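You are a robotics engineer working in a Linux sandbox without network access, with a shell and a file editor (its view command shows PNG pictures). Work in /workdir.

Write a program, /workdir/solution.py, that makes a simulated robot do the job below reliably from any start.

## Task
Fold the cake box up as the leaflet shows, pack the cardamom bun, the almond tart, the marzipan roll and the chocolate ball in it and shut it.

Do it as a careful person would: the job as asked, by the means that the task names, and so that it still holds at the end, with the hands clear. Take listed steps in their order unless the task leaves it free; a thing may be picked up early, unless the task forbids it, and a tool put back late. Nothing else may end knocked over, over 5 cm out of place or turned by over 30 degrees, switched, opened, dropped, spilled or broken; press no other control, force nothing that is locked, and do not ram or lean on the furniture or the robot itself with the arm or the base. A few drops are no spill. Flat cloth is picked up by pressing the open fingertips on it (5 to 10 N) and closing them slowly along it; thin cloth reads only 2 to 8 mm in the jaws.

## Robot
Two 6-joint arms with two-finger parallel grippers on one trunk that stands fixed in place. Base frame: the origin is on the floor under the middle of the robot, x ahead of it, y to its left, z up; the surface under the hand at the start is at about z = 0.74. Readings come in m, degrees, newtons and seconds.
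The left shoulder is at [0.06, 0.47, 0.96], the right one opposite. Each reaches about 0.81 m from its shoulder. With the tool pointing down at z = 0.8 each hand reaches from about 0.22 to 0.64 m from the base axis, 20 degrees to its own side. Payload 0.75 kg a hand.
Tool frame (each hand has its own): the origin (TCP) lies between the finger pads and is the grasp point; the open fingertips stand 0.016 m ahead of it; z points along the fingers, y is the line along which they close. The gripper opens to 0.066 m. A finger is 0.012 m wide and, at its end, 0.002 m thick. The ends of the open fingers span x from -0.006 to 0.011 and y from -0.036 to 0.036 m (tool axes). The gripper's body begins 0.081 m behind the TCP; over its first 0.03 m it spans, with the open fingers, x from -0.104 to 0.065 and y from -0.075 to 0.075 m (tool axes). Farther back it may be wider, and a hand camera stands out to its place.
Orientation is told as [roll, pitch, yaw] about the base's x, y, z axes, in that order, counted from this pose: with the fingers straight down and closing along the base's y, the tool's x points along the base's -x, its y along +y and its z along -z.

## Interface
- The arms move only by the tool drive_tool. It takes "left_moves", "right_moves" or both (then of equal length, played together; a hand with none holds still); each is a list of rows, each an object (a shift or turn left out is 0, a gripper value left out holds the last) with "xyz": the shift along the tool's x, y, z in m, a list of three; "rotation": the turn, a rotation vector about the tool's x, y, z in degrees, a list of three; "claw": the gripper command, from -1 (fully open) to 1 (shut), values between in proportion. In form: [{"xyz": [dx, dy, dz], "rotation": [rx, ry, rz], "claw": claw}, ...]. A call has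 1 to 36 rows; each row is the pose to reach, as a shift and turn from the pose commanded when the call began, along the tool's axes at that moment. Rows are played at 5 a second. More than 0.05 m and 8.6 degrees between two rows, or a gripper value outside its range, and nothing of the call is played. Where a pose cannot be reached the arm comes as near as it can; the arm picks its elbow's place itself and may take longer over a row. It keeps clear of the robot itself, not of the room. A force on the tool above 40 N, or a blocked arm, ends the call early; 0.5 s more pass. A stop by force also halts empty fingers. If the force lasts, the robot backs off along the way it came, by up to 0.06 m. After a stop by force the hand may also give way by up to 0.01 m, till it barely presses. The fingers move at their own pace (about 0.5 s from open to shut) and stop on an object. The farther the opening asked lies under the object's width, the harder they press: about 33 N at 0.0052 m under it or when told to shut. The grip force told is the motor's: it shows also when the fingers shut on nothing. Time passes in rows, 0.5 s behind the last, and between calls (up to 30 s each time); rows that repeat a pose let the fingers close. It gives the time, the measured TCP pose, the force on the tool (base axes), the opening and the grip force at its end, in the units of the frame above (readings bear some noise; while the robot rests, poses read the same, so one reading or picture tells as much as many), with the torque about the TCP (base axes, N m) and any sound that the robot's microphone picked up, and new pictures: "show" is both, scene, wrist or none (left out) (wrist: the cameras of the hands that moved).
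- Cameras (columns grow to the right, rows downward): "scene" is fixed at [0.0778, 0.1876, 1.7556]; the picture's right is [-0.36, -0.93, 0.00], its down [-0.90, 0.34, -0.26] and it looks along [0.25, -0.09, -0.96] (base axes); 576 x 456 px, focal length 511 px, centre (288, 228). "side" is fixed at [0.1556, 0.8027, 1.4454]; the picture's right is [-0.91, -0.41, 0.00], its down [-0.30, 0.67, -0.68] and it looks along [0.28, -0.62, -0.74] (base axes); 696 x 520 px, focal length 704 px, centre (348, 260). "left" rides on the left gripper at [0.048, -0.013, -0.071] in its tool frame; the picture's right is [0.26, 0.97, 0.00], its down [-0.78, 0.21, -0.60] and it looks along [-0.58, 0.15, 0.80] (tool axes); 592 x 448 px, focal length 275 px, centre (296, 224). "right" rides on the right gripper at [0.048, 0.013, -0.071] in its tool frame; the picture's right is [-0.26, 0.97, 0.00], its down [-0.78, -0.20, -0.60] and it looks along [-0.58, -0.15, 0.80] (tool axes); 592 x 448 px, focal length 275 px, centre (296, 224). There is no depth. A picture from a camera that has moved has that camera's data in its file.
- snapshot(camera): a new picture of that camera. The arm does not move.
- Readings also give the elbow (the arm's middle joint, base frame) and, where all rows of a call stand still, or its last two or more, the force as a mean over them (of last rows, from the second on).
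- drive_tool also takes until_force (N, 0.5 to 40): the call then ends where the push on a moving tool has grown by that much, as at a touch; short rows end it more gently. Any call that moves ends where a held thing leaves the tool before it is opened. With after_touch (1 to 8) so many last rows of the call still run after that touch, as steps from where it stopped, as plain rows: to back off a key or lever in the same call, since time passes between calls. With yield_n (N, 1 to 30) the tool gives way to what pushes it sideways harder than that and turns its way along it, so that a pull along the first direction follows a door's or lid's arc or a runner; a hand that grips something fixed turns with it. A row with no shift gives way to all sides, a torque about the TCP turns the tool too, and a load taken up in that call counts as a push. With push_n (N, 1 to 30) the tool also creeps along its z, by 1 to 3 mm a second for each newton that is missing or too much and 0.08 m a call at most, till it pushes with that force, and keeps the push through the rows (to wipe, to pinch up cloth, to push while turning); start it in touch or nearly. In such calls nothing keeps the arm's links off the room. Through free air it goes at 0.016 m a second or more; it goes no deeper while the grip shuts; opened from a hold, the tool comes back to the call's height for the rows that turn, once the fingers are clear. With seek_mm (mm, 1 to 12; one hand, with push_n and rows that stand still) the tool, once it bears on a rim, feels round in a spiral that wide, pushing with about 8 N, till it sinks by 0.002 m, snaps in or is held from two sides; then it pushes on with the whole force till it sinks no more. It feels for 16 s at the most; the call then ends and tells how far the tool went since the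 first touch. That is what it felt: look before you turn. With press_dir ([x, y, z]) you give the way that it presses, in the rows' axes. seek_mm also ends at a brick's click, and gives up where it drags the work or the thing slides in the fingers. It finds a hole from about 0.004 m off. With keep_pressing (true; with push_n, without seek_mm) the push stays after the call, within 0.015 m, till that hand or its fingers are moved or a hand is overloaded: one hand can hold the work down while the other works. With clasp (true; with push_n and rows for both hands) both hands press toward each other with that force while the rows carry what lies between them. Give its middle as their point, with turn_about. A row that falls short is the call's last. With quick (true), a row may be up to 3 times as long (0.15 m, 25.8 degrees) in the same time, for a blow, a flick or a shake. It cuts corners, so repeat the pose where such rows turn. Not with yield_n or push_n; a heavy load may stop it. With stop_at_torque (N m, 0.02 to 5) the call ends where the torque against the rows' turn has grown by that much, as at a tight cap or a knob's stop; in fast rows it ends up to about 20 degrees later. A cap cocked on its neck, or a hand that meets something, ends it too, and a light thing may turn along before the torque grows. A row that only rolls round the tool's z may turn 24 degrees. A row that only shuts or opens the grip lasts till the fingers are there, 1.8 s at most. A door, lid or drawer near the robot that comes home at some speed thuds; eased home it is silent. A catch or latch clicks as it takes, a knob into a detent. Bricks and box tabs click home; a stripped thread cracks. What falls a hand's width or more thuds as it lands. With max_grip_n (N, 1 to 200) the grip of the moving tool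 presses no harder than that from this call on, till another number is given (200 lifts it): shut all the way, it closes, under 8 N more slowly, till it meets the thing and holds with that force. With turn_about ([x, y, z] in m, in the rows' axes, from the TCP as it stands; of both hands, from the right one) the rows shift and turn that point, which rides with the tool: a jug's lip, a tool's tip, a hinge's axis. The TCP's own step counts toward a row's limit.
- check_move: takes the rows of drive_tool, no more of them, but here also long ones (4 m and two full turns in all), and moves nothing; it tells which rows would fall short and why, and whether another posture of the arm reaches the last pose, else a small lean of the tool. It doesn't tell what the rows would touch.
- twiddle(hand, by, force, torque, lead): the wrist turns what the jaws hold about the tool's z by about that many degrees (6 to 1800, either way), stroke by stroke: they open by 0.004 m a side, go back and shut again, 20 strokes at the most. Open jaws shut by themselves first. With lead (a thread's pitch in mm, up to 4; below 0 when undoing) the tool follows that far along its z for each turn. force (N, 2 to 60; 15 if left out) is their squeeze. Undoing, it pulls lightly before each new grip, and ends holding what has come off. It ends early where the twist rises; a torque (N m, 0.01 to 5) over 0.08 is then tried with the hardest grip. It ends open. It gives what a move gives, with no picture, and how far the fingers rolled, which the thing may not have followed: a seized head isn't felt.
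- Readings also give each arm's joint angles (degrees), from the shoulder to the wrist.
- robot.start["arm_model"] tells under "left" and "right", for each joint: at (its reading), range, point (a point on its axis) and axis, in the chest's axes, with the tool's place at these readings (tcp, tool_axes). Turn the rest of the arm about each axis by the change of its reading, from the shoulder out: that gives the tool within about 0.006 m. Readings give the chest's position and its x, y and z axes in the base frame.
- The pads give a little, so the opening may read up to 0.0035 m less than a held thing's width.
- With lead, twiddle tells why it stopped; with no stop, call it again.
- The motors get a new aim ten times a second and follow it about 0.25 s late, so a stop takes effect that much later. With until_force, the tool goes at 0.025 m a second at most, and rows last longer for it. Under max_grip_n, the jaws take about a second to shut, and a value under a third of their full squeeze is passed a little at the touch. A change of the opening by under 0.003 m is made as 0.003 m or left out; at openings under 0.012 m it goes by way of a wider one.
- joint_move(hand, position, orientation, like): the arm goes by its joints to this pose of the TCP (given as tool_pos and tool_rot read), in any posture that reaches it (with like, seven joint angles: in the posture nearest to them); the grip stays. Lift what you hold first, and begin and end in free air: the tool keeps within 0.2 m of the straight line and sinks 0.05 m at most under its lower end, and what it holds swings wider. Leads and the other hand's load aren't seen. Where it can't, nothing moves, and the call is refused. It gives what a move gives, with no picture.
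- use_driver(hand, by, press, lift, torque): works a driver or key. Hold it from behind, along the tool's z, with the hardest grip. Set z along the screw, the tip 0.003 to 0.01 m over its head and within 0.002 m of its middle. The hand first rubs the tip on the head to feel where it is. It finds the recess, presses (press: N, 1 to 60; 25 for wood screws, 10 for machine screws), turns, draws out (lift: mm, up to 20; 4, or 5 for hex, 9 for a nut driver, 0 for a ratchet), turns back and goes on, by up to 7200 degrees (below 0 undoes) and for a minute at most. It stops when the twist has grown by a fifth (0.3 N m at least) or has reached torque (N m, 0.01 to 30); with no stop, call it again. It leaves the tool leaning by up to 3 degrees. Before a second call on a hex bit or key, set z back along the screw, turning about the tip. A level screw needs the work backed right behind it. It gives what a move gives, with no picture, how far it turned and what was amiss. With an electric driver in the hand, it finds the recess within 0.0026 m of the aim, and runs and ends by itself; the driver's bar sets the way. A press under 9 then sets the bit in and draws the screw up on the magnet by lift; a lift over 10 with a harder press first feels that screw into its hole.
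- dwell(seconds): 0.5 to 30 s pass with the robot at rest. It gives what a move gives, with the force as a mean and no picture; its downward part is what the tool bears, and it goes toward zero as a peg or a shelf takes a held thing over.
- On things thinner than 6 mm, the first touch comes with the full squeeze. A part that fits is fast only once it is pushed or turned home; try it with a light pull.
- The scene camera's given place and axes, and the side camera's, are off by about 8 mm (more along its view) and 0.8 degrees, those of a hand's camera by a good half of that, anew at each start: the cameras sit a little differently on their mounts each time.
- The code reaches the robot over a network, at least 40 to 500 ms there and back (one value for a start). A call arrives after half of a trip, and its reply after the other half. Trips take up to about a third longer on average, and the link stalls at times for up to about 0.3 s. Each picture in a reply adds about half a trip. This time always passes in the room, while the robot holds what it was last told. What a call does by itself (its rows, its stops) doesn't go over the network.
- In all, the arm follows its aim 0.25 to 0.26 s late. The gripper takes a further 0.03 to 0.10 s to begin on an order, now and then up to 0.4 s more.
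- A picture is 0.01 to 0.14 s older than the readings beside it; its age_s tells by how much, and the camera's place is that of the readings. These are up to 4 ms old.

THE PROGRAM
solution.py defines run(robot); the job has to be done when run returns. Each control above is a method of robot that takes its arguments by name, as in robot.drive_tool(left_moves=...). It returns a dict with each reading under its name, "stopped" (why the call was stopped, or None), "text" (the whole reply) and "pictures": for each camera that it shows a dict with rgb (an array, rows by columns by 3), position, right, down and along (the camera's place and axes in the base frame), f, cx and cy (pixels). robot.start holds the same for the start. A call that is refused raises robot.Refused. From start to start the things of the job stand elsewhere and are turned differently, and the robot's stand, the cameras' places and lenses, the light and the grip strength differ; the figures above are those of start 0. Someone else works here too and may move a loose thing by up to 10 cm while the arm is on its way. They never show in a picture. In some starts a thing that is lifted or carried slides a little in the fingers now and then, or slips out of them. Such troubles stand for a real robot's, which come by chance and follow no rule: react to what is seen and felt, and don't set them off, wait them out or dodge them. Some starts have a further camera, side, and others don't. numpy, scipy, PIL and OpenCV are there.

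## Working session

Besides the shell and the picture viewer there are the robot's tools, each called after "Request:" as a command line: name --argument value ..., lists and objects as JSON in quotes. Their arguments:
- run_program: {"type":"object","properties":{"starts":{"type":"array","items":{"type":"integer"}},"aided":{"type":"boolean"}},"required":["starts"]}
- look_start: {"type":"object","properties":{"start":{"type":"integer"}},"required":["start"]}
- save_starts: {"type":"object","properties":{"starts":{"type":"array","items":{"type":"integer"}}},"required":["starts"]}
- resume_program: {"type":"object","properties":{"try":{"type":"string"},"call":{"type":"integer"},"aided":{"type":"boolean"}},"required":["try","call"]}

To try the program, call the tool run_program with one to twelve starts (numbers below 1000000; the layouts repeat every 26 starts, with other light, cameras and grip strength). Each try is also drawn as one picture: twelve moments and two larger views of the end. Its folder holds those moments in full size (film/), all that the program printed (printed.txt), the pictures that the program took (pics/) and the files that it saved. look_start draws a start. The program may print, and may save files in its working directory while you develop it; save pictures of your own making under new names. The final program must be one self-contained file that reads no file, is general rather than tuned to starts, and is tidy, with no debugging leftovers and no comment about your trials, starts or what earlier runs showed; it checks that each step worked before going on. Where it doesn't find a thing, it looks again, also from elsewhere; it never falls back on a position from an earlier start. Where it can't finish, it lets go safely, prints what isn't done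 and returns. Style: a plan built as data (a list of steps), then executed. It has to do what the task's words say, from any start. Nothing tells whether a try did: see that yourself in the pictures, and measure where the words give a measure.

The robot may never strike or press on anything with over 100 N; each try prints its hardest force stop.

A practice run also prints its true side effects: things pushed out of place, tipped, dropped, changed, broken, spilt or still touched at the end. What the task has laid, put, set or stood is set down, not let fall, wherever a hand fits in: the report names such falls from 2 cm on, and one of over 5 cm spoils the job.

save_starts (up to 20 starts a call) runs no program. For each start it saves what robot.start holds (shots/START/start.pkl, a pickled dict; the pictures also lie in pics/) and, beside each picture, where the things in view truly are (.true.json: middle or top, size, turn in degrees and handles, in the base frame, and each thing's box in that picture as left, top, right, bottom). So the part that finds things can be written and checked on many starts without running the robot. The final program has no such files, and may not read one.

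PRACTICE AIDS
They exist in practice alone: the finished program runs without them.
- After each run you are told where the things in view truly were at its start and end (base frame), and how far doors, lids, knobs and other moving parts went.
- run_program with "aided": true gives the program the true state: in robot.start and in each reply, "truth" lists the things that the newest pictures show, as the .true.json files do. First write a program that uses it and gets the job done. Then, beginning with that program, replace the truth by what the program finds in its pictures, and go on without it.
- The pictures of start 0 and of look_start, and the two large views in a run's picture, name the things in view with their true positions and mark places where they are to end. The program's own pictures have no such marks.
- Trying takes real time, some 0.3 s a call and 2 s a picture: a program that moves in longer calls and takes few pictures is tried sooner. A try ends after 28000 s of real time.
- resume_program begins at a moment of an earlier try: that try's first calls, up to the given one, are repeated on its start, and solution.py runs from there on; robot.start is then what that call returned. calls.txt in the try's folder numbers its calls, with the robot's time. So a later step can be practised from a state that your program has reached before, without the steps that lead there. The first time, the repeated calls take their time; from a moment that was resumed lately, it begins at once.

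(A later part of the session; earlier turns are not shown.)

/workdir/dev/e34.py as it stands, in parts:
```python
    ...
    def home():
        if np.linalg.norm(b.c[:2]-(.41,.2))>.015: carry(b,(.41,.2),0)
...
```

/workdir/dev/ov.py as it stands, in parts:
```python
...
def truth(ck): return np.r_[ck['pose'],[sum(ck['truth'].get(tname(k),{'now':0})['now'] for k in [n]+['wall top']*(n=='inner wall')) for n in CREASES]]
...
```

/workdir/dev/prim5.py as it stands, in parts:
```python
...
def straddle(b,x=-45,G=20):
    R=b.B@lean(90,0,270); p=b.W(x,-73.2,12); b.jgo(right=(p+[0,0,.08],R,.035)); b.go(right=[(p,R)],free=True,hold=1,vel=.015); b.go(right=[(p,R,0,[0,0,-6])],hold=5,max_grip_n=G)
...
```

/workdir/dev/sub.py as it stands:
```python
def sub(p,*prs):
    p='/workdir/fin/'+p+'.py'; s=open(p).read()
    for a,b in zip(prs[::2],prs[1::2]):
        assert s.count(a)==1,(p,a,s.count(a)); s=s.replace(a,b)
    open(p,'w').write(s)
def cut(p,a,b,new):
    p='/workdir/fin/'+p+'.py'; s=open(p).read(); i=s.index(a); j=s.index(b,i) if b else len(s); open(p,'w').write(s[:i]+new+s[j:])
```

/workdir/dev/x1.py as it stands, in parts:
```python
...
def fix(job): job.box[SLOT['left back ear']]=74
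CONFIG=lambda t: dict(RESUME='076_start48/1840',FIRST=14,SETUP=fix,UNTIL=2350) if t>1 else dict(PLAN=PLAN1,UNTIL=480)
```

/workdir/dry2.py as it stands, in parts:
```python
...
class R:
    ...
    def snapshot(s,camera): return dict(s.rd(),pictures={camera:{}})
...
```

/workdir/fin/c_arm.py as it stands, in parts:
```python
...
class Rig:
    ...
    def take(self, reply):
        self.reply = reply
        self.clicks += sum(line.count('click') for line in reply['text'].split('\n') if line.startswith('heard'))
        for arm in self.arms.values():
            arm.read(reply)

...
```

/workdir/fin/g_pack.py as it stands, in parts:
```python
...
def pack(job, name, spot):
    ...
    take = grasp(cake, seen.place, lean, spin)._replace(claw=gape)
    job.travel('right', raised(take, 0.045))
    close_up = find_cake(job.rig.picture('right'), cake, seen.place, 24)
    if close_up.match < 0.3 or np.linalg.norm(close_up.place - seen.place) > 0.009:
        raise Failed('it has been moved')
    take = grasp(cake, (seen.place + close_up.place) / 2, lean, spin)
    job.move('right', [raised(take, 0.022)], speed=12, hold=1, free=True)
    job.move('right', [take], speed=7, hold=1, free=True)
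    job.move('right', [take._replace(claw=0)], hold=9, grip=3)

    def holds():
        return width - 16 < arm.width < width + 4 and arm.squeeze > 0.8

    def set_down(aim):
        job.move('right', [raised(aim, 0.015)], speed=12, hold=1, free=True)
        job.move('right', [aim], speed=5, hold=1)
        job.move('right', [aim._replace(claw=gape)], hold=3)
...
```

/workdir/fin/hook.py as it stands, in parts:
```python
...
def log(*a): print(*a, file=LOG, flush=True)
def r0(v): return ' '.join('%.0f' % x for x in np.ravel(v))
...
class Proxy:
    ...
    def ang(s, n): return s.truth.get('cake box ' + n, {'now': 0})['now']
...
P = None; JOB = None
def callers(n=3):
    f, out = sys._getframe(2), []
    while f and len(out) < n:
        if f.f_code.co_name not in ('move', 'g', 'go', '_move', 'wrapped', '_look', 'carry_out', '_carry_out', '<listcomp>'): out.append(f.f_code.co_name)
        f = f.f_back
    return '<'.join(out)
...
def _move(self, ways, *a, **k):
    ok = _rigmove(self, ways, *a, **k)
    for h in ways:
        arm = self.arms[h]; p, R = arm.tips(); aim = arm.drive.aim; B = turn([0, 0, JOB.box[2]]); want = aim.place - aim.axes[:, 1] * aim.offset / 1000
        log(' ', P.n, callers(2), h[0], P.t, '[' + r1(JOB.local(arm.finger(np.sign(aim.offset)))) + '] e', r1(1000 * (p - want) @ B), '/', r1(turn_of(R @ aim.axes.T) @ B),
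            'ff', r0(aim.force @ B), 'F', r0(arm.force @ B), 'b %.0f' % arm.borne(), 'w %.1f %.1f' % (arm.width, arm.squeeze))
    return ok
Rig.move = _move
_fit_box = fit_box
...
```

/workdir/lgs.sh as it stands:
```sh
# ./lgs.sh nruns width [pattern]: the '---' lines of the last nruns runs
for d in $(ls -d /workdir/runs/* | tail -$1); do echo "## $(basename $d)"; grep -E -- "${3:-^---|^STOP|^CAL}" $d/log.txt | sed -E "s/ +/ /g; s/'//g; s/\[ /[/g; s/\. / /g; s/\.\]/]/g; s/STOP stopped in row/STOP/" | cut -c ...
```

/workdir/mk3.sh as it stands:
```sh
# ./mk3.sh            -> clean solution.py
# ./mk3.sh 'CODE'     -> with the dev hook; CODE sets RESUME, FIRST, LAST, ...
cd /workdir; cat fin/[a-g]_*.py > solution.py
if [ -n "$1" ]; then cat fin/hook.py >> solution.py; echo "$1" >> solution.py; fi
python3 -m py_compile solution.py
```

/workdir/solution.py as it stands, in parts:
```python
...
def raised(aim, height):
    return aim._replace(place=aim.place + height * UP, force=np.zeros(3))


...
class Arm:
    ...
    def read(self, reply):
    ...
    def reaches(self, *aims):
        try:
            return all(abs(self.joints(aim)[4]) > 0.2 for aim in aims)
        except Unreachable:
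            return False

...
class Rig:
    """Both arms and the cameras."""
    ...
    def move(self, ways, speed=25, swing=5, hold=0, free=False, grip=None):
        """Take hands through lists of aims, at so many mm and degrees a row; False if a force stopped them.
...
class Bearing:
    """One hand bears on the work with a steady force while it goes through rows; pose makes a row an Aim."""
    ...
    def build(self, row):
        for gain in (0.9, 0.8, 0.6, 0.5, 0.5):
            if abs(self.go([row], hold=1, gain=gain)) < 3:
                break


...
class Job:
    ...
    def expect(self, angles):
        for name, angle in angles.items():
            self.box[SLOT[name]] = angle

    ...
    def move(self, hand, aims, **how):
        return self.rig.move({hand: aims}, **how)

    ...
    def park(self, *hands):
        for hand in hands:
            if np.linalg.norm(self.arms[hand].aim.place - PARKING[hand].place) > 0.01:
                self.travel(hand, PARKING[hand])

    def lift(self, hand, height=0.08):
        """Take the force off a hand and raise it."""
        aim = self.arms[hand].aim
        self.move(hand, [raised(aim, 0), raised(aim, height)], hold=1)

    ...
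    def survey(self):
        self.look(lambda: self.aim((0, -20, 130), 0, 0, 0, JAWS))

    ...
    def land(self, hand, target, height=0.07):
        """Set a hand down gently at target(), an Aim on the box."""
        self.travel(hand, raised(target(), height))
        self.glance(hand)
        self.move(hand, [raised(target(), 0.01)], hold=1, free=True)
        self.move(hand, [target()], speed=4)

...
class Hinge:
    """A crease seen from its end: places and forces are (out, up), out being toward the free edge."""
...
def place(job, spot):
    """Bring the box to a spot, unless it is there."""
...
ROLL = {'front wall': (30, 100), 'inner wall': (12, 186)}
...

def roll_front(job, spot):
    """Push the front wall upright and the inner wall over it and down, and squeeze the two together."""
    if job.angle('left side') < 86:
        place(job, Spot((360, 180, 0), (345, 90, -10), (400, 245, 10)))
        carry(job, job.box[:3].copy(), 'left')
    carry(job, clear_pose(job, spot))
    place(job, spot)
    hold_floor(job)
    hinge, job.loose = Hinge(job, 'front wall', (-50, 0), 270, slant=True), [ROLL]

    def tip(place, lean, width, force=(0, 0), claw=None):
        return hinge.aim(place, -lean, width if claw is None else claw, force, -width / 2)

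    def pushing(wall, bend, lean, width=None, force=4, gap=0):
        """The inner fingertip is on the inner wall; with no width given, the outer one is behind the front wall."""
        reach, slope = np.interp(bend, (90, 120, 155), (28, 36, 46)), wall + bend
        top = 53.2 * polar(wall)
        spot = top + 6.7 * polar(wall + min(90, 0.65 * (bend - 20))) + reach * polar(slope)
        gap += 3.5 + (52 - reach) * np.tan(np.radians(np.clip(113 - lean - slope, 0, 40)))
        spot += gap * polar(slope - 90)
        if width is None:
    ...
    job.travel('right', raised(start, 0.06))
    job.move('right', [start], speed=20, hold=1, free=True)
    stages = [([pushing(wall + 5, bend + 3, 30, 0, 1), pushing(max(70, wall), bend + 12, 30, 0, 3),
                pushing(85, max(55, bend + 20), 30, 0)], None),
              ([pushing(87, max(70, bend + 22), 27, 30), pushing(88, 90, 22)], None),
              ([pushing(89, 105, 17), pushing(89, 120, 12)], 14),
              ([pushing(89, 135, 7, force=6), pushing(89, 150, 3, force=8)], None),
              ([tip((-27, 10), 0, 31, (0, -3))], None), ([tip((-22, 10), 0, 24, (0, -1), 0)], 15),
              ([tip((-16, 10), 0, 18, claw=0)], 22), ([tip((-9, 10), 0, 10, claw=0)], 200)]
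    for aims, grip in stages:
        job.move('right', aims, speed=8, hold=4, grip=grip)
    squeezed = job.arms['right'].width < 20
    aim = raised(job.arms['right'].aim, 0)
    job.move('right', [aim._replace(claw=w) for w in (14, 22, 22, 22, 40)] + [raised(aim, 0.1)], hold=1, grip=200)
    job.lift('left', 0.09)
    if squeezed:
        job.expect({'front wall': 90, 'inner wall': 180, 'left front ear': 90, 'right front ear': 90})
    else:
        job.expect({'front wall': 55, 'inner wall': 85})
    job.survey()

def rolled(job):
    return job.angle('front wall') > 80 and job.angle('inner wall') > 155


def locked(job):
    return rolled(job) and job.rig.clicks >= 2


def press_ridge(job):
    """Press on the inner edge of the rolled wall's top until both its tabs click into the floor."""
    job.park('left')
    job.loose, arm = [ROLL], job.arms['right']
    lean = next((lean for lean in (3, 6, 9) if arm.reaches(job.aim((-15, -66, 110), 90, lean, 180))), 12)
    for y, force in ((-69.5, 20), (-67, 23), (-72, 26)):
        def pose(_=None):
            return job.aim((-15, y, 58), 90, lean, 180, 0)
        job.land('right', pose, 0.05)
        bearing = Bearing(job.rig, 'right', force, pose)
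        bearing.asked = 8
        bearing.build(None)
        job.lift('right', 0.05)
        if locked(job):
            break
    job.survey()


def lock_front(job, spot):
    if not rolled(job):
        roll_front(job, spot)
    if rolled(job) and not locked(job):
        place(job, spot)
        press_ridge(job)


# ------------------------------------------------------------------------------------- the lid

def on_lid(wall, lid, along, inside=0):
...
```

```bash
cd /workdir && grep -E '^---' runs/064_start45/log.txt | sed -E "s/ +/ /g; s/\[ /[/g; s/\. / /g; s/\.\]/]/g" | cut -c1-150 | tail -22; grep 'roll_front.* r ' runs/075_start48/log.txt | tail -7 | sed -E 's/ +/ /g' | cut -c1-150; grep -E '^--- |^=== (end|HALT)|TEXT' runs/077_start48/log.txt | sed -n '4,16p' | cut -c1-150; grep -n -A22 'def over' dev/prim4.py | cut -c1-230
```

```text
--- 1192 anchored 0 2 9 | 87 89 83 86 | [1 -463 247] 65.9/0 [1 -0 0] box [333 109] -5 
--- 1198 in 0 3 9 | 87 89 83 86 | [0 -153 24] 65.9/0 [-6 -10 4] box [334 109] -5 
--- 1200 up 8 9 17 | 87 89 83 86 | [2 -138 46] 65.9/0 [-1 -4 -8] box [334 109] -5 
--- 1202 root 8 9 17 | 87 89 83 86 | [-3 -117 26] 65.9/0 [-6 -12 5] box [334 110] -5 
--- 1204 w30 35 6 12 | 87 89 83 86 | [-3 -93 48] 65.9/0 [-1 -5 -9] box [334 110] -5 
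--- 1206 w60 70 4 12 | 84 89 86 88 | [-8 -70 69] 65.9/0 [-1 -7 -7] box [334 110] -5 
--- 1208 w88 91 4 12 | 84 88 97 104 | [-11 -52 75] 65.9/0 [-8 -22 7] box [334 111] -5 
--- 1210 free 47 4 12 | 84 88 83 87 | [-1 -149 107] 65.9/0 [7 11 -7] box [334 111] -5 
--- 1221 h88 91 21 25 | 83 88 97 108 | [-56 -61 74] 0.0/18 [-6 -19 5] box [334 111] -5 
--- 1223 r90 86 60 29 | 83 88 91 89 | [-53 -66 55] 37.4/1 [-7 -13 7] box [335 111] -5 
--- 1225 r120 90 96 28 | 90 90 93 90 | [-52 -65 34] 41.4/0 [-6 -16 4] box [335 111] -5 
--- 1227 r150 90 97 61 | 90 90 90 90 | [-50 -69 11] 34.8/1 [-6 -15 7] box [335 111] -5 
--- 1229 low 89 97 63 | 90 90 90 90 | [-51 -67 8] 31.1/1 [-6 -17 6] box [335 111] -5 
--- 1231 sq15 89 89 74 | 90 90 90 90 | [-51 -66 8] 23.3/13 [6 22 -0] box [335 111] -5 
--- 1233 sq22 90 69 108 | 89 90 90 90 | [-51 -72 9] 11.5/18 [3 13 -2] box [335 111] -5 
--- 1235 sq33 90 71 109 | 89 90 90 90 | [-51 -73 8] 8.5/18 [6 25 -4] box [335 112] -5 
--- 1237 open 90 78 102 | 89 90 90 90 | [-50 -77 7] 22.6/0 [6 21 -4] box [335 112] -5 
--- 1239 up 90 78 101 | 89 90 90 90 | [-50 -78 106] 40.3/0 [-2 -4 -7] box [335 112] -5 
--- 1242 free 90 78 101 | 89 90 90 90 | [-49 -77 107] 40.3/0 [-0 -1 -6] box [334 111] -5 
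 1799 roll_front<run r 1574.3 [-51.5 -41.6 42.4] e -1.3 -3.2 -0.5 / -0.8 -0.0 0.6 ff 0 -0 -4 F -6 -14 8 b 2 w 41.3 0.3
 1801 roll_front<run r 1576.6 [-50.8 -48.6 13.3] e -0.8 -4.1 -5.4 / -1.3 -0.0 -0.0 ff 0 -1 -8 F -4 -11 6 b 0 w 34.6 2.0
 1803 roll_front<run r 1578.6 [-51.0 -48.3 10.3] e -1.0 1.2 0.4 / -0.2 -0.2 0.2 ff 0 0 -3 F -5 -15 6 b -2 w 31.0 1.5
 1805 roll_front<run r 1580.3 [-51.2 -50.6 10.1] e -1.2 3.8 -0.0 / 0.5 -0.3 0.4 ff 0 0 -1 F 5 24 1 b 11 w 24.3 13.2
 1807 roll_front<run r 1582.0 [-51.1 -59.0 10.4] e -1.1 2.5 0.4 / 0.5 -0.3 0.5 ff 0 0 0 F 5 25 -5 b 6 w 16.0 17.2
 1809 roll_front<run r 1583.8 [-50.8 -66.1 10.3] e -0.8 2.2 0.3 / 0.3 -0.3 0.7 ff 0 0 0 F 5 24 -4 b 6 w 8.3 30.1
 1811 roll_front<run r 1587.0 [-48.3 -54.0 106.3] e 1.8 -1.8 -3.3 / -1.1 -0.1 0.3 ff 0 0 0 F -2 -3 -7 b -2 w 40.6 0.0
--- survey<press_ridge 2061 t1812 332 107 -5 d 0.2 -2.3 0.1 fw90 iw175 f60 rs90 rfe90(-3) rbe80 rw88(-6) ls90 lfe90(-3) lbe74 lw90 
--- survey<press_ridge 2117 t1861 332 107 -5 d 0.4 0.4 -0.0 fw89(-3) iw173(+4) f60 rs89 rfe90(-3) rbe80 rw88(-6) ls90 lfe90(-3) lbe74 lw90 
=== end None 2117 t1861 332 107 -5 d 0.4 0.4 -0.0 fw89(-3) iw173(+4) f60 rs89 rfe90(-3) rbe80 rw88(-6) ls90 lfe90(-3) lbe74 lw90 
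--- look_at_lid<hoist_lid 2144 t1897 333 112 -5 d 2.2 -2.2 1.0 fw50(+36) iw111(+66) bw22 l0(+4) f60(-6) rs83(+7) rfe82(+5) rbe81 rw88(-4) ls83(+7) lfe
--- look_at_lid<push_lid_up 2158 t1920 333 112 -5 d -0.2 -1.7 0.5 fw50(+36) iw111(+65) bw40 l0(+4) f56 rs83(+6) rfe82(+5) rbe81 rw88(-3) ls83(+7) lfe8
=== end None 2160 t1924 333 112 -5 d -0.2 -1.7 0.5 fw50(+36) iw111(+65) bw40 l0(+4) f56 rs83(+6) rfe82(+5) rbe81 rw88(-3) ls83(+7) lfe82(+5) lbe83(-4)
=== end None 2194 t1966 332 111 -5 d 0.7 -0.7 0.5 fw50(+36) iw111(+65) bw40 l4 f56 rs83(+6) rfe82(+5) rbe81 rw88(-3) ls83(+7) lfe82(+5) lbe83(-4) lw89
--- FAILED 2216 Moved the box has been moved glance<pack<run<run<<module>
--- find 2235 t2033 332 111 -5 d -0.4 -10.9 2.9 fw50(+36) iw111(+65) bw40 l4 f56 rs83(+6) rfe82(+5) rbe81 rw88(-3) ls83(+7) lfe82(+5) lbe83(-4) lw89 
--- find 2242 t2045 332 111 -5 d -0.4 -10.9 2.9 fw50(+36) iw111(+65) bw40 l4 f56 rs83(+6) rfe82(+5) rbe81 rw88(-3) ls83(+7) lfe82(+5) lbe83(-4) lw89 
--- find 2249 t2058 332 111 -5 d -0.4 -6.9 0.9 fw50(+36) iw111(+65) bw40 l4 f56 rs83(+6) rfe82(+5) rbe81 rw88(-3) ls83(+7) lfe82(+5) lbe83(-4) lw89 
--- FAILED 2249 Failed the box does not look as it should look<survey<run<run<<module>
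--- FAILED 2269 Moved the box has been moved glance<pack<run<run<<module>
20:def over(b,x0=-50,ell=36,spin=270,G=9):
21-    f=Flap(b,'front wall',x0,-76.5,-90,61,spin,'right'); A=b.arm['right']
22-    def row(u,z,lam,w,Fu=0,Fz=0,g=None): return (f.at(u,z),aslant(f,lam),(w if g is None else g)/1000,f.F(Fu,Fz),-f.sg*w/2000)
23-    def cfg(h0,rel,lam,w=None,F=4,out=0):
24-        ell=np.interp(rel,[90,120,155],[28,36,46]); h1=min(90,(rel-20)*.65); psi=h0+rel; H1=53.2*V(h0)+[0,1.5]; H2=H1+6.7*V(h0+h1)
25-        p=H2+ell*V(psi)+(out+3.5+(52-ell)*np.tan(np.radians(np.clip(113-lam-psi,0,40))))*V(psi-90)
26-        if w is None: j=V(-lam); n=V(h0-90); w=max((H1+2*n-p)@j,(2-(p-[0,1.5])@n)/(j@n))
27-        return row(*p,lam,w,*(F*V(min(psi+90,h0+185))))
28-    h0=b.ang('front wall'); rel=b.ang('inner wall')+b.ang('wall top')
29-    p,R=cfg(h0,rel,30,0,0,20)[:2]; b.go(right=[(b.arm['right'].des[0]+[0,0,.03],b.arm['right'].des[1])]); b.jgo(right=(p+[0,0,.07],R,0)); b.go(right=[(p,R)],free=True,hold=1,vel=.02)
30-    steps=[('h88',[cfg(h0+5,rel+3,30,0,1),cfg(70,rel+12,30,0,3),cfg(88,max(55,rel+20),30,0)],{}),
31-        ('r90',[cfg(89,70,27,30),cfg(89,90,22,None)],{}),('r120',[cfg(89,105,17,None),cfg(89,120,12)],dict(max_grip_n=14)),
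32-        ('r150',[cfg(89,135,7,F=6),cfg(89,150,3,F=8)],{}),('low',[row(-27,10,0,31,0,-3)],{}),
33-        ('sq15',[row(-22,10,0,24,0,-1,g=0)],dict(max_grip_n=15)),('sq22',[row(-16,10,0,18,g=0)],dict(max_grip_n=22)),('sq33',[row(-9,10,0,10,g=0)],dict(max_grip_n=200))]
34-    for tag,rows,kw in steps:
35-        r=b.go(right=rows,vel=.008,hold=4,show='wrist',**kw); tell(b,tag); b.save(str(b.n),True)
36-        if 'click' in r['text']: break
37-        if r['stopped'] and 'held' not in r['stopped']: return False
38-    return True
39-def ridge(b,u=-5):
40-    unpress(b,'left',.09); b.refit('scene'); tell(b,'unanchored')
41-    for x,az,a in ((60,-90,20),(65,-115,25),(70,-125,30),(75,-135,30),(75,-110,35)):
42-        p=b.W(x,-76.5-u,59.5); R=b.B@lean(az,a,180)
```

```bash
cd /workdir
python3 - <<'E'
exec(open('/workdir/dev/sub.py').read())
sub('f_fold','''def roll_front(job, spot):
    """Push the front wall upright and the inner wall over it and down, and squeeze the two together."""
''','''def straddle(job, place, lean, width, force=(0, 0), claw=None):
    """The right hand astride the front wall, with its inner fingertip at a place."""
    hinge = Hinge(job, 'front wall', (-50, 0), 270, slant=True)
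    return hinge.aim(place, -lean, width if claw is None else claw, force, -width / 2)


def clinch(job):
    """Squeeze the doubled wall and slide the fingers down it, which drags its tabs into their slots."""
    arm = job.arms['right']
    job.move('right', [straddle(job, (-8, 12), 0, 9, claw=0)], speed=8, hold=4, grip=200)
    if arm.width < 20:
        job.expect({'front wall': 90, 'inner wall': 180, 'left front ear': 90, 'right front ear': 90})
        job.move('right', [arm.aim], hold=4, grip=12)
        Bearing(job.rig, 'right', 22, lambda _: straddle(job, (-8, 8), 0, 9, claw=0)).build(None)
    aim = raised(arm.aim, 0)
    job.move('right', [aim._replace(claw=w) for w in (14, 22, 22, 22, 40)] + [raised(aim, 0.1)], hold=1, grip=200)


def roll_front(job, spot):
    """Push the front wall upright and the inner wall over it and down."""
''',
'''    hinge, job.loose = Hinge(job, 'front wall', (-50, 0), 270, slant=True), [ROLL]

    def tip(place, lean, width, force=(0, 0), claw=None):
        return hinge.aim(place, -lean, width if claw is None else claw, force, -width / 2)
''','''    tip, job.loose = partial(straddle, job), [ROLL]
''',
'''([tip((-16, 10), 0, 18, claw=0)], 22), ([tip((-9, 10), 0, 10, claw=0)], 200)]
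''','''([tip((-16, 10), 0, 18, claw=0)], 22)]
    job.expect({'front wall': 55, 'inner wall': 85})
''')
cut('f_fold',"    squeezed = job.arms['right'].width < 20","def rolled",'''    clinch(job)
    job.lift('left', 0.09)
    job.survey()


''')
cut('f_fold',"def press_ridge",None,'''def press_ridge(job):
    """Press on the inner edge of the rolled wall's top, to push tabs that are in their slots home."""
    arm = job.arms['right']
    lean = next((lean for lean in (3, 6, 9) if arm.reaches(job.aim((-15, -66, 110), 90, lean, 180))), 12)

    def pose(_=None):
        return job.aim((-15, -69.5, 58), 90, lean, 180, 0)
    job.land('right', pose, 0.05)
    Bearing(job.rig, 'right', 22, pose).build(None)
    job.lift('right', 0.05)


def lock_front(job, spot):
    if not rolled(job):
        roll_front(job, spot)
    else:
        place(job, spot)
        job.park('left')
        job.loose = [ROLL]
        job.land('right', lambda: straddle(job, (-20, 13), 0, 34), 0.07)
        clinch(job)
    if rolled(job) and not locked(job):
        job.park('left')
        job.loose = [ROLL]
        press_ridge(job)
    if job.loose:
        job.survey()
''')
s=open('/workdir/fin/hook.py').read()
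s=s.replace("    return ok\nRig.move","""    if any(n in callers(3) for n in PEEK):
        P.snapshot(camera='right'); P.snapshot(camera='scene'); log('  PEEK', *[f"{k}={P.ang(k)}" for k in PEEKAT], 'tilt', P.truth.get('cake box', {}).get('tilt'), r0(P.pose))
    return ok
PEEK, PEEKAT = (), ('front wall', 'wall top', 'inner wall', 'back wall', 'lid', 'lid flap')
Rig.move""")
open('/workdir/fin/hook.py','w').write(s)
E
sed -i "s/FIRST=14,SETUP=fix,UNTIL=2350/FIRST=14,SETUP=fix,UNTIL=2300,PEEK=('clinch','shut_lid'),run_=0/; s/^def fix(job): .*/def fix(job):\n    job.box[SLOT['left back ear']]=74; PLAN[14]=PLAN[14]._replace(tries=2,enough=None)/" dev/x1.py; sed -i "s/,run_=0//" dev/x1.py; python3 fin/t_dry.py 380 160 2 2>&1 | tail -5; ./mk3.sh "$(cat dev/x1.py)"; grep -n 'carry_out(job, step)\|enumerate(PLAN)' solution.py
```

```text
The box is folded, packed and shut.
--- NEAR ['q2'] right [0.361 0.141 0.752] [65. 67. 37. -5. 50. 11.]
--- NEAR ['q2'] right [0.291 0.155 0.766] [ 63.  67.  35.  24.  59. -56.]
dry 1548 s 1259 calls /tmp/tmpvhyk11rf
1823:def carry_out(job, step):
1841:    for i, step in enumerate(PLAN):
1842:        trouble = carry_out(job, step)
1961:def carry_out(job, step):
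1977:    def carry_out(job, step):
```

```bash
cd /workdir && grep -E 'CAKE.*tart|(pack<run|set_down<pack) r' runs/077_start48/log.txt | sed -n '9,36p' | sed -E 's/ +/ /g; s/ff 0 0 0 //; s#/ [-0-9. ]*F#F#' | cut -c1-120
```

```text
 2191 set_down<pack r 1963.7 [22.9 33.5 7.7] e 0.2 0.2 -3.8 F 3 10 2 b 1 w 64.6 0.0
 2193 set_down<pack r 1966.2 [17.6 25.2 109.7] e -0.9 -0.4 -4.7 F -2 -3 -7 b -6 w 64.6 0.0
CAKE 2199 tart right 170 match 0.89 315 -252 100.0 err -1.0 0.5 -79.0 local 11 -363 17 tilt 0
CAKE 2204 tart right 24 match 0.81 316 -252 100.0 err -0.0 0.5 -79.0 local 11 -363 17 tilt 0
 2206 pack<run r 1989.8 [8.4 -361.5 34.7] e -1.2 -1.3 0.7 F 3 2 5 b -2 w 54.4 0.1
 2208 pack<run r 1991.5 [8.5 -362.0 12.1] e -1.1 -1.8 0.1 F 2 1 6 b -2 w 54.4 0.1
 2210 pack<run r 1994.9 [7.1 -362.6 10.4] e -2.4 -2.3 -1.6 F 3 1 3 b -3 w 33.3 8.9
 2212 pack<run r 1996.8 [9.2 -362.5 83.0] e -0.4 -2.3 1.0 F -0 0 -9 b -0 w 34.2 4.7
 2214 pack<run r 2001.1 [-20.4 -15.7 78.5] e 1.3 -3.6 -6.0 F -7 -21 0 b -6 w 34.2 4.4
 2218 pack<run r 2005.6 [11.3 -359.1 87.4] e 1.7 1.1 2.9 F 10 7 -4 b 4 w 34.2 4.6
 2220 set_down<pack r 2007.5 [9.8 -361.4 27.5] e 0.2 -1.2 0.5 F 4 1 6 b -1 w 34.2 4.6
 2222 set_down<pack r 2009.0 [9.3 -361.4 11.6] e -0.3 -1.2 -0.4 F 2 2 5 b -3 w 34.2 5.4
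 2224 set_down<pack r 2010.7 [8.9 -362.3 10.9] e -0.7 -2.0 -1.1 F -3 -3 3 b -7 w 55.0 0.1
 2226 set_down<pack r 2013.2 [12.7 -368.0 119.4] e 1.4 -1.1 3.7 F -2 0 -8 b 0 w 55.0 0.1
CAKE 2252 tart right 170 match 0.90 313 -252 100.0 err -1.0 0.5 -80.0 local 7 -357 17 tilt 0
CAKE 2257 tart right 24 match 0.82 314 -252 100.0 err -0.0 1.5 -80.0 local 7 -357 17 tilt 0
 2259 pack<run r 2080.3 [5.1 -353.3 32.8] e -0.6 0.3 -1.2 F 2 1 5 b -3 w 55.0 0.0
 2261 pack<run r 2082.0 [4.9 -353.5 12.0] e -0.8 0.1 0.0 F 3 -0 5 b -2 w 55.0 0.1
 2263 pack<run r 2085.2 [3.4 -353.4 10.6] e -2.2 0.2 -1.4 F 0 2 4 b -4 w 33.0 4.3
 2265 pack<run r 2086.9 [5.0 -353.0 84.0] e -0.6 0.6 2.0 F -2 -1 -9 b -1 w 33.6 4.8
 2267 pack<run r 2091.3 [-20.7 -14.6 79.0] e 1.0 -2.5 -5.6 F -7 -20 1 b -6 w 33.6 4.6
 2271 pack<run r 2095.7 [6.9 -351.3 89.2] e 1.2 2.3 4.7 F 9 6 -4 b 4 w 33.6 5.1
 2273 set_down<pack r 2097.6 [4.8 -354.0 27.7] e -0.9 -0.4 0.7 F -1 1 5 b -4 w 33.6 4.7
 2275 set_down<pack r 2099.1 [4.5 -354.7 11.9] e -1.2 -1.1 -0.1 F -2 -1 4 b -6 w 33.6 5.2
 2277 set_down<pack r 2100.9 [4.4 -355.5 11.4] e -1.2 -1.9 -0.6 F -3 -3 3 b -7 w 54.7 0.1
 2279 set_down<pack r 2103.4 [9.9 -360.7 120.3] e 2.6 -0.5 4.5 F -1 -1 -9 b -0 w 54.7 0.0
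CAKE 2305 tart right 170 match 0.86 310 -254 100.0 err -1.0 -0.5 -81.0 local -9 -354 17 tilt 0
CAKE 2310 tart right 24 match 0.83 312 -252 100.0 err 1.0 0.5 -81.0 local -9 -354 17 tilt 0
```

```bash
cd /workdir && python3 - <<'E'
exec(open('/workdir/dev/sub.py').read())
sub('g_pack',"[take._replace(claw=0)], hold=9, grip=3","[take._replace(claw=width - 12)], hold=9, grip=3","return width - 16 < arm.width < width + 4 and arm.squeeze > 0.8","return arm.width < width + 4 and arm.squeeze > 0.8")
E
./mk3.sh "$(cat dev/x1.py)"
```

```text
(no output)
```

Request:
resume_program --try "076_start48" --call 1840 --aided true

```text
start 48: the program ran to its end; ended at 1867 s after 185 calls; force stops 0; side effects: none; picture: runs/078_start48/film.png
truly, at the start (base frame, m): cake box middle [0.378, 0.155, 0.741], turned 2.0 degrees; cardamom bun middle [0.369, -0.141, 0.757], turned -163.0 degrees; cake box inside top [0.378, 0.156, 0.743], turned 2.0 degrees; almond tart middle [0.316, -0.253, 0.757], turned -79.0 degrees; marzipan roll middle [0.399, -0.229, 0.756], turned -68.0 degrees; chocolate ball middle [0.288, -0.162, 0.759], turned -163.0 degrees; cake box front wall middle [0.381, 0.052, 0.741], turned to -0.0 degrees (shut 90.0, open 0.0); cake box left side middle [0.26, 0.151, 0.741], turned to -0.0 degrees (shut 90.0, open 0.0); cake box wall top middle [0.382, 0.022, 0.741], turned to -0.0 degrees (shut 90.0, open 0.0); cake box left front ear middle [0.263, 0.049, 0.741], turned to -0.0 degrees (shut 90.0, open 0.0); cake box inner wall middle [0.383, -0.008, 0.741], turned to -0.0 degrees (shut 90.0, open 0.0); cake tray middle [0.344, -0.198, 0.745], turned -163.0 degrees; cake box back wall middle [0.375, 0.258, 0.741], turned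 to -0.0 degrees (shut 90.0, open 0.0); cake box right side middle [0.496, 0.159, 0.741], turned to -0.0 degrees (shut 90.0, open 0.0); cake box right front ear middle [0.499, 0.056, 0.741], turned to -0.0 degrees (shut 90.0, open 0.0); cake box left back ear middle [0.257, 0.253, 0.741], turned to 0.0 degrees (shut 90.0, open 0.0)
truly, at the end (base frame, m): cake box middle [0.334, 0.106, 0.741], turned -4.0 degrees; cardamom bun middle [0.369, -0.141, 0.757], turned -163.0 degrees; cake box inside top [0.334, 0.107, 0.743], turned -4.0 degrees; almond tart middle [0.316, -0.253, 0.757], turned -79.0 degrees; marzipan roll middle [0.399, -0.229, 0.756], turned -68.0 degrees; chocolate ball middle [0.288, -0.162, 0.759], turned -163.0 degrees; cake box lid flap middle [0.353, 0.363, 0.832], turned to 60.7 degrees (shut 90.0, open 0.0); cake box left lid wing middle [0.261, 0.299, 0.797], turned to 89.3 degrees (shut 90.0, open 0.0); cake box lid middle [0.348, 0.299, 0.777], turned to 22.8 degrees (shut 90.0, open 0.0); cake box right lid wing middle [0.435, 0.286, 0.797], turned to 87.6 degrees (shut 90.0, open 0.0); cake tray middle [0.344, -0.198, 0.745], turned -163.0 degrees; cake box left back ear middle [0.277, 0.188, 0.769], turned to 80.4 degrees (shut 90.0, open 0.0); cake box back wall middle [0.342, 0.209, 0.743], turned to 4.0 degrees (shut 90.0, open 0.0); cake box right back ear middle [0.403, 0.179, 0.769], turned to 80.9 degrees (shut 90.0, open 0.0); cake box left side middle [0.242, 0.112, 0.768], turned to 88.6 degrees (shut 90.0, open 0.0); cake box right side middle [0.426, 0.099, 0.768], turned to 88.7 degrees (shut 90.0, open 0.0)
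truly, parts that move: cake box front wall turns from 90 (shut) to 0 (open) degrees: -0 at the start, -0 to 90 on the way, 89.6 at the end; cake box left side turns from 90 (shut) to 0 (open) degrees: -0 at the start, -0 to 90.5 on the way, 88.6 at the end; cake box wall top turns from 90 (shut) to 0 (open) degrees: -0 at the start, -0 to 80.4 on the way, 78.5 at the end; cake box left front ear turns from 90 (shut) to 0 (open) degrees: -0 at the start, -0 to -0 on the way, -0 at the end; cake box inner wall turns from 90 (shut) to 0 (open) degrees: -0 at the start, -0 to 110.5 on the way, 100.6 at the end; cake box back wall turns from 90 (shut) to 0 (open) degrees: -0 at the start, -0.1 to 22.9 on the way, 4 at the end; cake box right side turns from 90 (shut) to 0 (open) degrees: -0 at the start, -0 to 90.4 on the way, 88.7 at the end; cake box right front ear turns from 90 (shut) to 0 (open) degrees: -0 at the start, -0 to -0 on the way, -0 at the end
Could not raise the back wall and lid: it did not stay.
Not done: raise the back wall and lid; pack the cardamom bun; pack the almond tart; pack the marzipan roll; pack the chocolate ball; shut the lid
```

```bash
cd /workdir; ./lgs.sh 1 150 '^---|^STOP|^===|^TEXT|^SHORT|clinch|PEEK' | head -36
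```

```text
## 078_start48
=== STEP 14 roll the inner wall over and click it home 1840 t1618
 1853 clinch<lock_front r 1636.5 [-49.8 -68.8 10.7] e 0.2 0.2 -1.2 / -0.1 -0.4 -0.0 ff 0 0 0 F -4 -15 3 b -7 w 8.0 32.7
 PEEK front wall=90.0 wall top=69.6 inner wall=110.5 back wall=-0.1 lid=0.0 lid flap=60.2 tilt 0 333 109 -5
 1857 clinch<lock_front r 1638.5 [-49.7 -68.2 10.7] e 0.3 0.5 -1.2 / -0.1 -0.5 -0.0 ff 0 0 0 F -4 -13 4 b -5 w 8.6 14.7
 PEEK front wall=90.0 wall top=69.6 inner wall=110.4 back wall=-0.1 lid=0.0 lid flap=60.2 tilt 0 333 109 -5
TEXT 1861 [heard: click, click]
 1861 build<clinch r 1640.5 [-49.9 -68.1 8.7] e 0.1 0.6 0.7 / 0.1 -0.3 -0.3 ff 0 0 -15 F 2 5 18 b 14 w 8.6 13.1
 PEEK front wall=89.7 wall top=80.4 inner wall=100.0 back wall=-0.0 lid=0.0 lid flap=60.2 tilt 0 333 109 -5
SHORT right hand would fall short: row 1, 2 (row 1: the arm would meet the robots body; short by 0.009 m and 1.0 degrees; no clear posture reaches the
--- FAILED 1864 Unreachable the right hand would fall short play<build<clinch<lock_front<run
--- find 1877 t1666 333 109 -5 d 3.0 -1.3 0.7 fw90 iw179 f60 rs90 rfe90 rbe80 rw88(-5) ls90 lfe90 lbe74 lw89(-3) 
--- find 1884 t1681 333 109 -5 d 3.0 -1.3 0.7 fw90 iw179 f60 rs90 rfe90 rbe80 rw88(-5) ls90 lfe90 lbe74 lw89(-3) 
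--- find 1891 t1695 333 109 -5 d 3.0 -1.3 0.7 fw90 iw179 f60 rs90 rfe90 rbe80 rw88(-5) ls90 lfe90 lbe74 lw89(-3) 
--- FAILED 1891 Failed the box does not look as it should look<survey<run<run<<module>
=== end None 1891 t1695 333 109 -5 d 3.0 -1.3 0.7 fw90 iw179 f60 rs90 rfe90 rbe80 rw88(-5) ls90 lfe90 lbe74 lw89(-3) 
=== STEP 15 raise the back wall and lid 1891 t1695
--- look_at_lid<hoist_lid 1916 t1725 335 112 -4 d 1.7 -3.0 0.8 fw90 iw179 bw7 l20 f60(-12) rs89 rfe90 rbe81 rw88(-4) ls88 lfe90 lbe80(-4) lw89(-4) 
--- look_at_lid<push_lid_up 1930 t1750 335 112 -4 d 1.7 -1.9 0.6 fw90 iw179 bw4 l18 f60 rs89 rfe90 rbe81 rw88(-3) ls88 lfe90 lbe80 lw89(-5) 
--- look_at_lid<push_lid_up 1963 t1788 335 109 -4 d 1.4 -2.1 0.6 fw90 iw179 bw4 l20 f61 rs89 rfe90 rbe81 rw88 ls89 lfe90 lbe80 lw89 
--- look_at_lid<push_lid_up 1992 t1823 335 107 -4 d 1.1 -1.4 0.6 fw90 iw179 bw4 l22 f61 rs89 rfe90 rbe81 rw88 ls89 lfe90 lbe80 lw89 
--- look_at_lid<push_lid_up 2019 t1857 334 106 -4 d 0.8 -1.6 0.5 fw90 iw179 bw4 l23 f61 rs89(-3) rfe90 rbe81 rw88 ls89 lfe90 lbe80 lw89 
=== end it did not stay 2021 t1860 334 106 -4 d 0.8 -1.6 0.5 fw90 iw179 bw4 l23 f61 rs89(-3) rfe90 rbe81 rw88 ls89 lfe90 lbe80 lw89 
=== cpu 15 mem 189288
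```

```bash
cd /workdir && grep FIT runs/078_start48/log.txt | sed -E "s/ +/ /g; s/'//g; s/cpu.*//" | tr '\n' ';' | cut -c1-1300; echo; for r in 078 077; do grep -E 'hoist_lid.* l |build<hold_down r' runs/${r}_start48/log.txt | sed -E 's/ +/ /g; s/<raise_lid//' | head -11 | cut -c1-140; done; grep -E 'push_lid_up.* l ' runs/078_start48/log.txt | sed -E 's/ +/ /g; s/<raise_lid//' | head -5 | cut -c1-140; python3 dev/ov.py 078_start48 T1891 1883 1884 2>&1 | tail -3
```

```text
 FIT 1847 [r] 5 match 0.66 -0.4 0.3 -0.2 ; FIT 1874 [l, s] 10 match 0.32 0.9 1.2 0.1 ; FIT 1874 [l, s] 30 match 0.30 1.1 5.2 0.1 ; FIT 1881 [l, s] 10 match 0.32 -2.4 0.7 -0.6 ; FIT 1881 [l, s] 30 match 0.31 -2.0 4.5 -0.7 ; FIT 1888 [l, s] 10 match 0.34 -2.5 1.0 -0.7 ; FIT 1888 [l, s] 30 match 0.30 -2.1 4.9 -0.8 ; FIT 1894 [r] 5 match 0.61 -3.2 0.9 -0.8 ; FIT 1916 [l, s] 10 match 0.69 4.3 0.5 1.5 ; FIT 1916 [l, s] 30 match 0.65 3.4 0.2 1.3 ; FIT 1930 [l, s] 10 match 0.69 0.0 0.2 -0.2 ; FIT 1930 [l, s] 30 match 0.69 0.0 0.2 -0.2 ; FIT 1937 [r] 5 match 0.67 -3.1 1.7 -0.6 ; FIT 1963 [l, s] 10 match 0.69 2.4 -4.0 0.5 ; FIT 1963 [l, s] 30 match 0.75 1.7 -4.0 0.4 ; FIT 1970 [r] 5 match 0.64 -2.6 2.0 -0.2 ; FIT 1992 [l, s] 10 match 0.76 1.9 -4.2 0.2 ; FIT 1999 [r] 5 match 0.62 -2.3 1.6 -0.5 ; FIT 2019 [l, s] 10 match 0.70 1.8 -2.0 0.4 ;

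 1900 build<hold_down r 1704.5 [-37.6 20.1 3.6] e -2.6 0.1 0.6 / -0.3 -0.3 0.6 ff 0 0 -13 F 5 19 15 b 16 w 0.0 25.5
 1902 travel<hoist_lid l 1708.0 [-0.5 312.2 73.6] e -0.5 -7.1 -5.4 / -1.3 1.2 -1.0 ff 0 0 0 F 0 0 5 b -5 w 33.9 0.0
 1904 hoist_lid l 1709.9 [1.2 277.3 16.8] e 1.2 -5.9 -2.2 / -0.9 0.3 -0.8 ff 0 0 0 F 3 1 6 b -3 w 33.9 0.1
 1906 hoist_lid l 1711.9 [1.2 280.4 15.9] e 1.2 -2.9 -3.1 / -0.6 0.2 -0.7 ff 0 0 0 F 4 2 2 b -5 w 1.9 32.9
 1908 hoist_lid l 1715.0 [-1.1 241.2 134.7] e -1.1 5.2 -1.5 / 0.8 0.1 0.5 ff 0 2 3 F -0 -8 -20 b -10 w 1.9 32.4
 1910 hoist_lid l 1718.5 [1.9 148.7 202.6] e 1.9 5.0 0.7 / 1.3 -1.7 0.4 ff 0 0 4 F -11 10 -12 b -15 w 1.9 33.2
 1912 hoist_lid l 1723.0 [0.2 259.6 161.4] e 0.2 1.9 3.4 / -0.0 -0.9 0.6 ff 0 0 0 F 1 -1 -9 b -6 w 35.8 0.1
 1943 build<hold_down r 1762.3 [-35.9 20.5 3.5] e -0.9 0.5 0.5 / -0.2 -0.9 0.7 ff 0 0 -13 F 3 13 12 b 14 w 0.0 25.6
 1945 build<hold_down r 1763.4 [-36.0 19.9 3.7] e -1.0 -0.1 0.7 / -0.3 -0.9 0.6 ff 0 0 -16 F 8 25 16 b 25 w 0.0 25.9
 1947 build<hold_down r 1764.5 [-36.0 19.7 3.7] e -1.0 -0.3 0.7 / -0.4 -0.7 0.9 ff 0 0 -10 F -5 -11 13 b 10 w 0.0 25.8
 1949 build<hold_down r 1765.6 [-36.0 19.6 3.7] e -1.0 -0.4 0.7 / -0.6 -0.7 0.9 ff 0 0 -15 F 2 9 16 b 19 w 0.0 25.9
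 2128 build<hold_down r 1876.0 [-35.6 20.3 3.6] e -0.6 0.3 0.6 / -0.2 -0.6 0.5 ff 0 0 -13 F 8 23 14 b 19 w 0.0 25.6
 2130 travel<hoist_lid l 1879.5 [0.9 312.5 73.8] e 0.9 -6.0 -5.6 / -1.7 0.9 -1.1 ff 0 0 0 F 2 1 6 b -4 w 33.9 0.1
 2132 hoist_lid l 1881.4 [1.9 277.4 17.6] e 1.9 -5.7 -1.5 / -1.1 0.2 -0.8 ff 0 0 0 F 4 2 6 b -2 w 33.9 0.1
 2134 hoist_lid l 1883.3 [1.2 280.5 15.8] e 1.2 -2.7 -3.2 / -0.5 0.0 -0.5 ff 0 0 0 F 9 4 1 b -2 w 1.9 33.2
 2136 hoist_lid l 1886.5 [-1.5 239.7 133.8] e -1.5 3.7 -2.4 / 0.6 -0.2 0.4 ff 0 2 3 F -0 -8 -19 b -9 w 1.9 32.8
 2138 hoist_lid l 1890.0 [-0.4 145.2 202.7] e -0.4 1.5 0.9 / 1.1 -2.0 0.4 ff 0 0 4 F -11 8 -12 b -15 w 1.9 32.7
 2140 hoist_lid l 1894.5 [0.2 260.7 162.4] e 0.2 3.6 4.4 / 0.2 -1.3 0.8 ff 0 0 0 F 3 0 -8 b -5 w 35.8 0.1
 1918 travel<push_lid_up l 1731.9 [-1.2 298.9 99.2] e -1.2 -3.2 -3.6 / -1.1 0.7 -0.8 ff 0 0 0 F 3 1 5 b -5 w 0.0 22.5
 1920 push_lid_up l 1733.4 [0.2 271.1 46.0] e 0.2 -2.0 -0.9 / -0.5 0.4 -0.4 ff 0 0 0 F 4 2 6 b -2 w 0.0 22.7
 1922 push_lid_up l 1737.1 [-2.0 101.2 185.9] e -2.0 -4.3 9.1 / -1.5 0.0 0.4 ff -0 -1 1 F 1 3 -7 b 1 w 0.0 22.8
 1924 push_lid_up l 1742.1 [-4.1 36.7 185.1] e -4.1 -5.0 7.2 / -1.4 0.4 0.1 ff -0 -2 0 F -7 5 2 b -1 w 0.0 22.3
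 1926 push_lid_up l 1745.2 [-0.5 252.7 119.5] e -0.5 -0.2 -0.2 / -0.3 0.2 -0.7 ff 0 0 0 F -10 -4 2 b -13 w 0.0 22.3
    snaps=[int(l.split()[0]) for l in open(D+'/calls.txt') if l.split()[-1]=='snapshot']; f=pics[snaps.index(n)-len(snaps)]; c=f[:-4].split('_')[-1]; d=loadpic(f); GAIN.update(ck['rig']['gains'])
                                                                                                 ~~~~~~~~~~~^^^
ValueError: 1883 is not in list
```

```bash
cd /workdir && cat dev/ov.py; grep -n 'snapshot' runs/078_start48/calls.txt | sed -n '1,22p' | tr '\n' ' '; ls runs/078_start48/pics | grep png | head -24 | tr '\n' ' '
```

```text
"overlay: python3 dev/ov.py run ck call [call...]  (draws the checkpoint's estimate on those snapshots; 'T' prefix for the truth)"
import sys; A=sys.argv[1:]; __name__='x'
exec(open('/workdir/fin/t_data.py').read())
def shot(run,ck,n):
    D=f'/workdir/runs/{run}'; num=lambda f:int(os.path.basename(f).split('_')[0]); pics=sorted(glob.glob(D+'/pics/*.png'),key=num)
    snaps=[int(l.split()[0]) for l in open(D+'/calls.txt') if l.split()[-1]=='snapshot']; f=pics[snaps.index(n)-len(snaps)]; c=f[:-4].split('_')[-1]; d=loadpic(f); GAIN.update(ck['rig']['gains'])
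    if c=='scene': p=Picture(c,d); p.place,p.axes=ck['rig']['scene_pose']; return p
    R=unit([d['right'],d['down'],d['along']]).T@MR[c].T; q=inverse(c,np.array(d['position'])-R@MO[c],R,np.array([0,0,0,0,1.5,0])); return wrist(c,d,q,ck['arms'][c]['calibration'])
def ckp(run,n): return pickle.load(open(f'/workdir/runs/{run}/{n}.ck','rb'))
def truth(ck): return np.r_[ck['pose'],[sum(ck['truth'].get(tname(k),{'now':0})['now'] for k in [n]+['wall top']*(n=='inner wall')) for n in CREASES]]
if A:
    ck=ckp(A[0],A[1].lstrip('T')); S=truth(ck) if A[1][0]=='T' else ck['job']['box']; ims=[]
    for n in A[2:]:
        p=shot(A[0],ck,int(n)); f=fit_box([p],S,shift=5,spin=2.5); print(n,p.camera,round(f.match,2),(f.state-S)[:3].round(1),f.doubt[:3].round(1),f.edges.sum()); ims.append(draw(p,S))
    sheet(ims,min(3,len(ims)) if len(ims)!=4 else 2)
3:3 3.6 s snapshot 44:44 77.6 s snapshot 75:75 104.3 s snapshot 98:98 122.9 s snapshot 125:125 143.5 s snapshot 160:160 170.2 s snapshot 207:207 203.5 s snapshot 218:218 216.7 s snapshot 253:253 248.7 s snapshot 264:264 261.6 s snapshot 275:275 270.6 s snapshot 312:312 300.8 s snapshot 323:323 312.7 s snapshot 334:334 323.9 s snapshot 373:373 353.5 s snapshot 412:412 384.0 s snapshot 443:443 409.0 s snapshot 488:488 445.4 s snapshot 521:521 470.3 s snapshot 552:552 494.2 s snapshot 585:585 521.2 s snapshot 624:624 551.4 s snapshot 1914_scene.png 1921_right.png 1928_right.png 1929_scene.png 1932_right.png 1933_scene.png 1936_right.png 1937_scene.png 1947_left.png 1948_scene.png 1951_scene.png 1954_left.png 1955_scene.png 1958_scene.png 1961_left.png 1962_scene.png 1965_scene.png 1968_right.png 1989_left.png 1990_scene.png 2003_left.png 2004_scene.png 2011_right.png 2036_left.png 
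```

```bash
cd /workdir && awk '$1>1870 && $1<1935 && $NF=="snapshot"{printf "%s ",$1}' runs/078_start48/calls.txt; python3 dev/ov.py 078_start48 T1891 1873 1894 2>&1 | tail -3
```

```text
1873 1874 1877 1880 1881 1884 1887 1888 1891 1894 1915 1916 1929 1930 1873 left 0.62 [-0.5 -1.4  0.3] [0.9 0.8 0.3] 30
1894 right 0.64 [ 0.4 -0.8 -0.2] [0.7 0.7 0.2] 36
```

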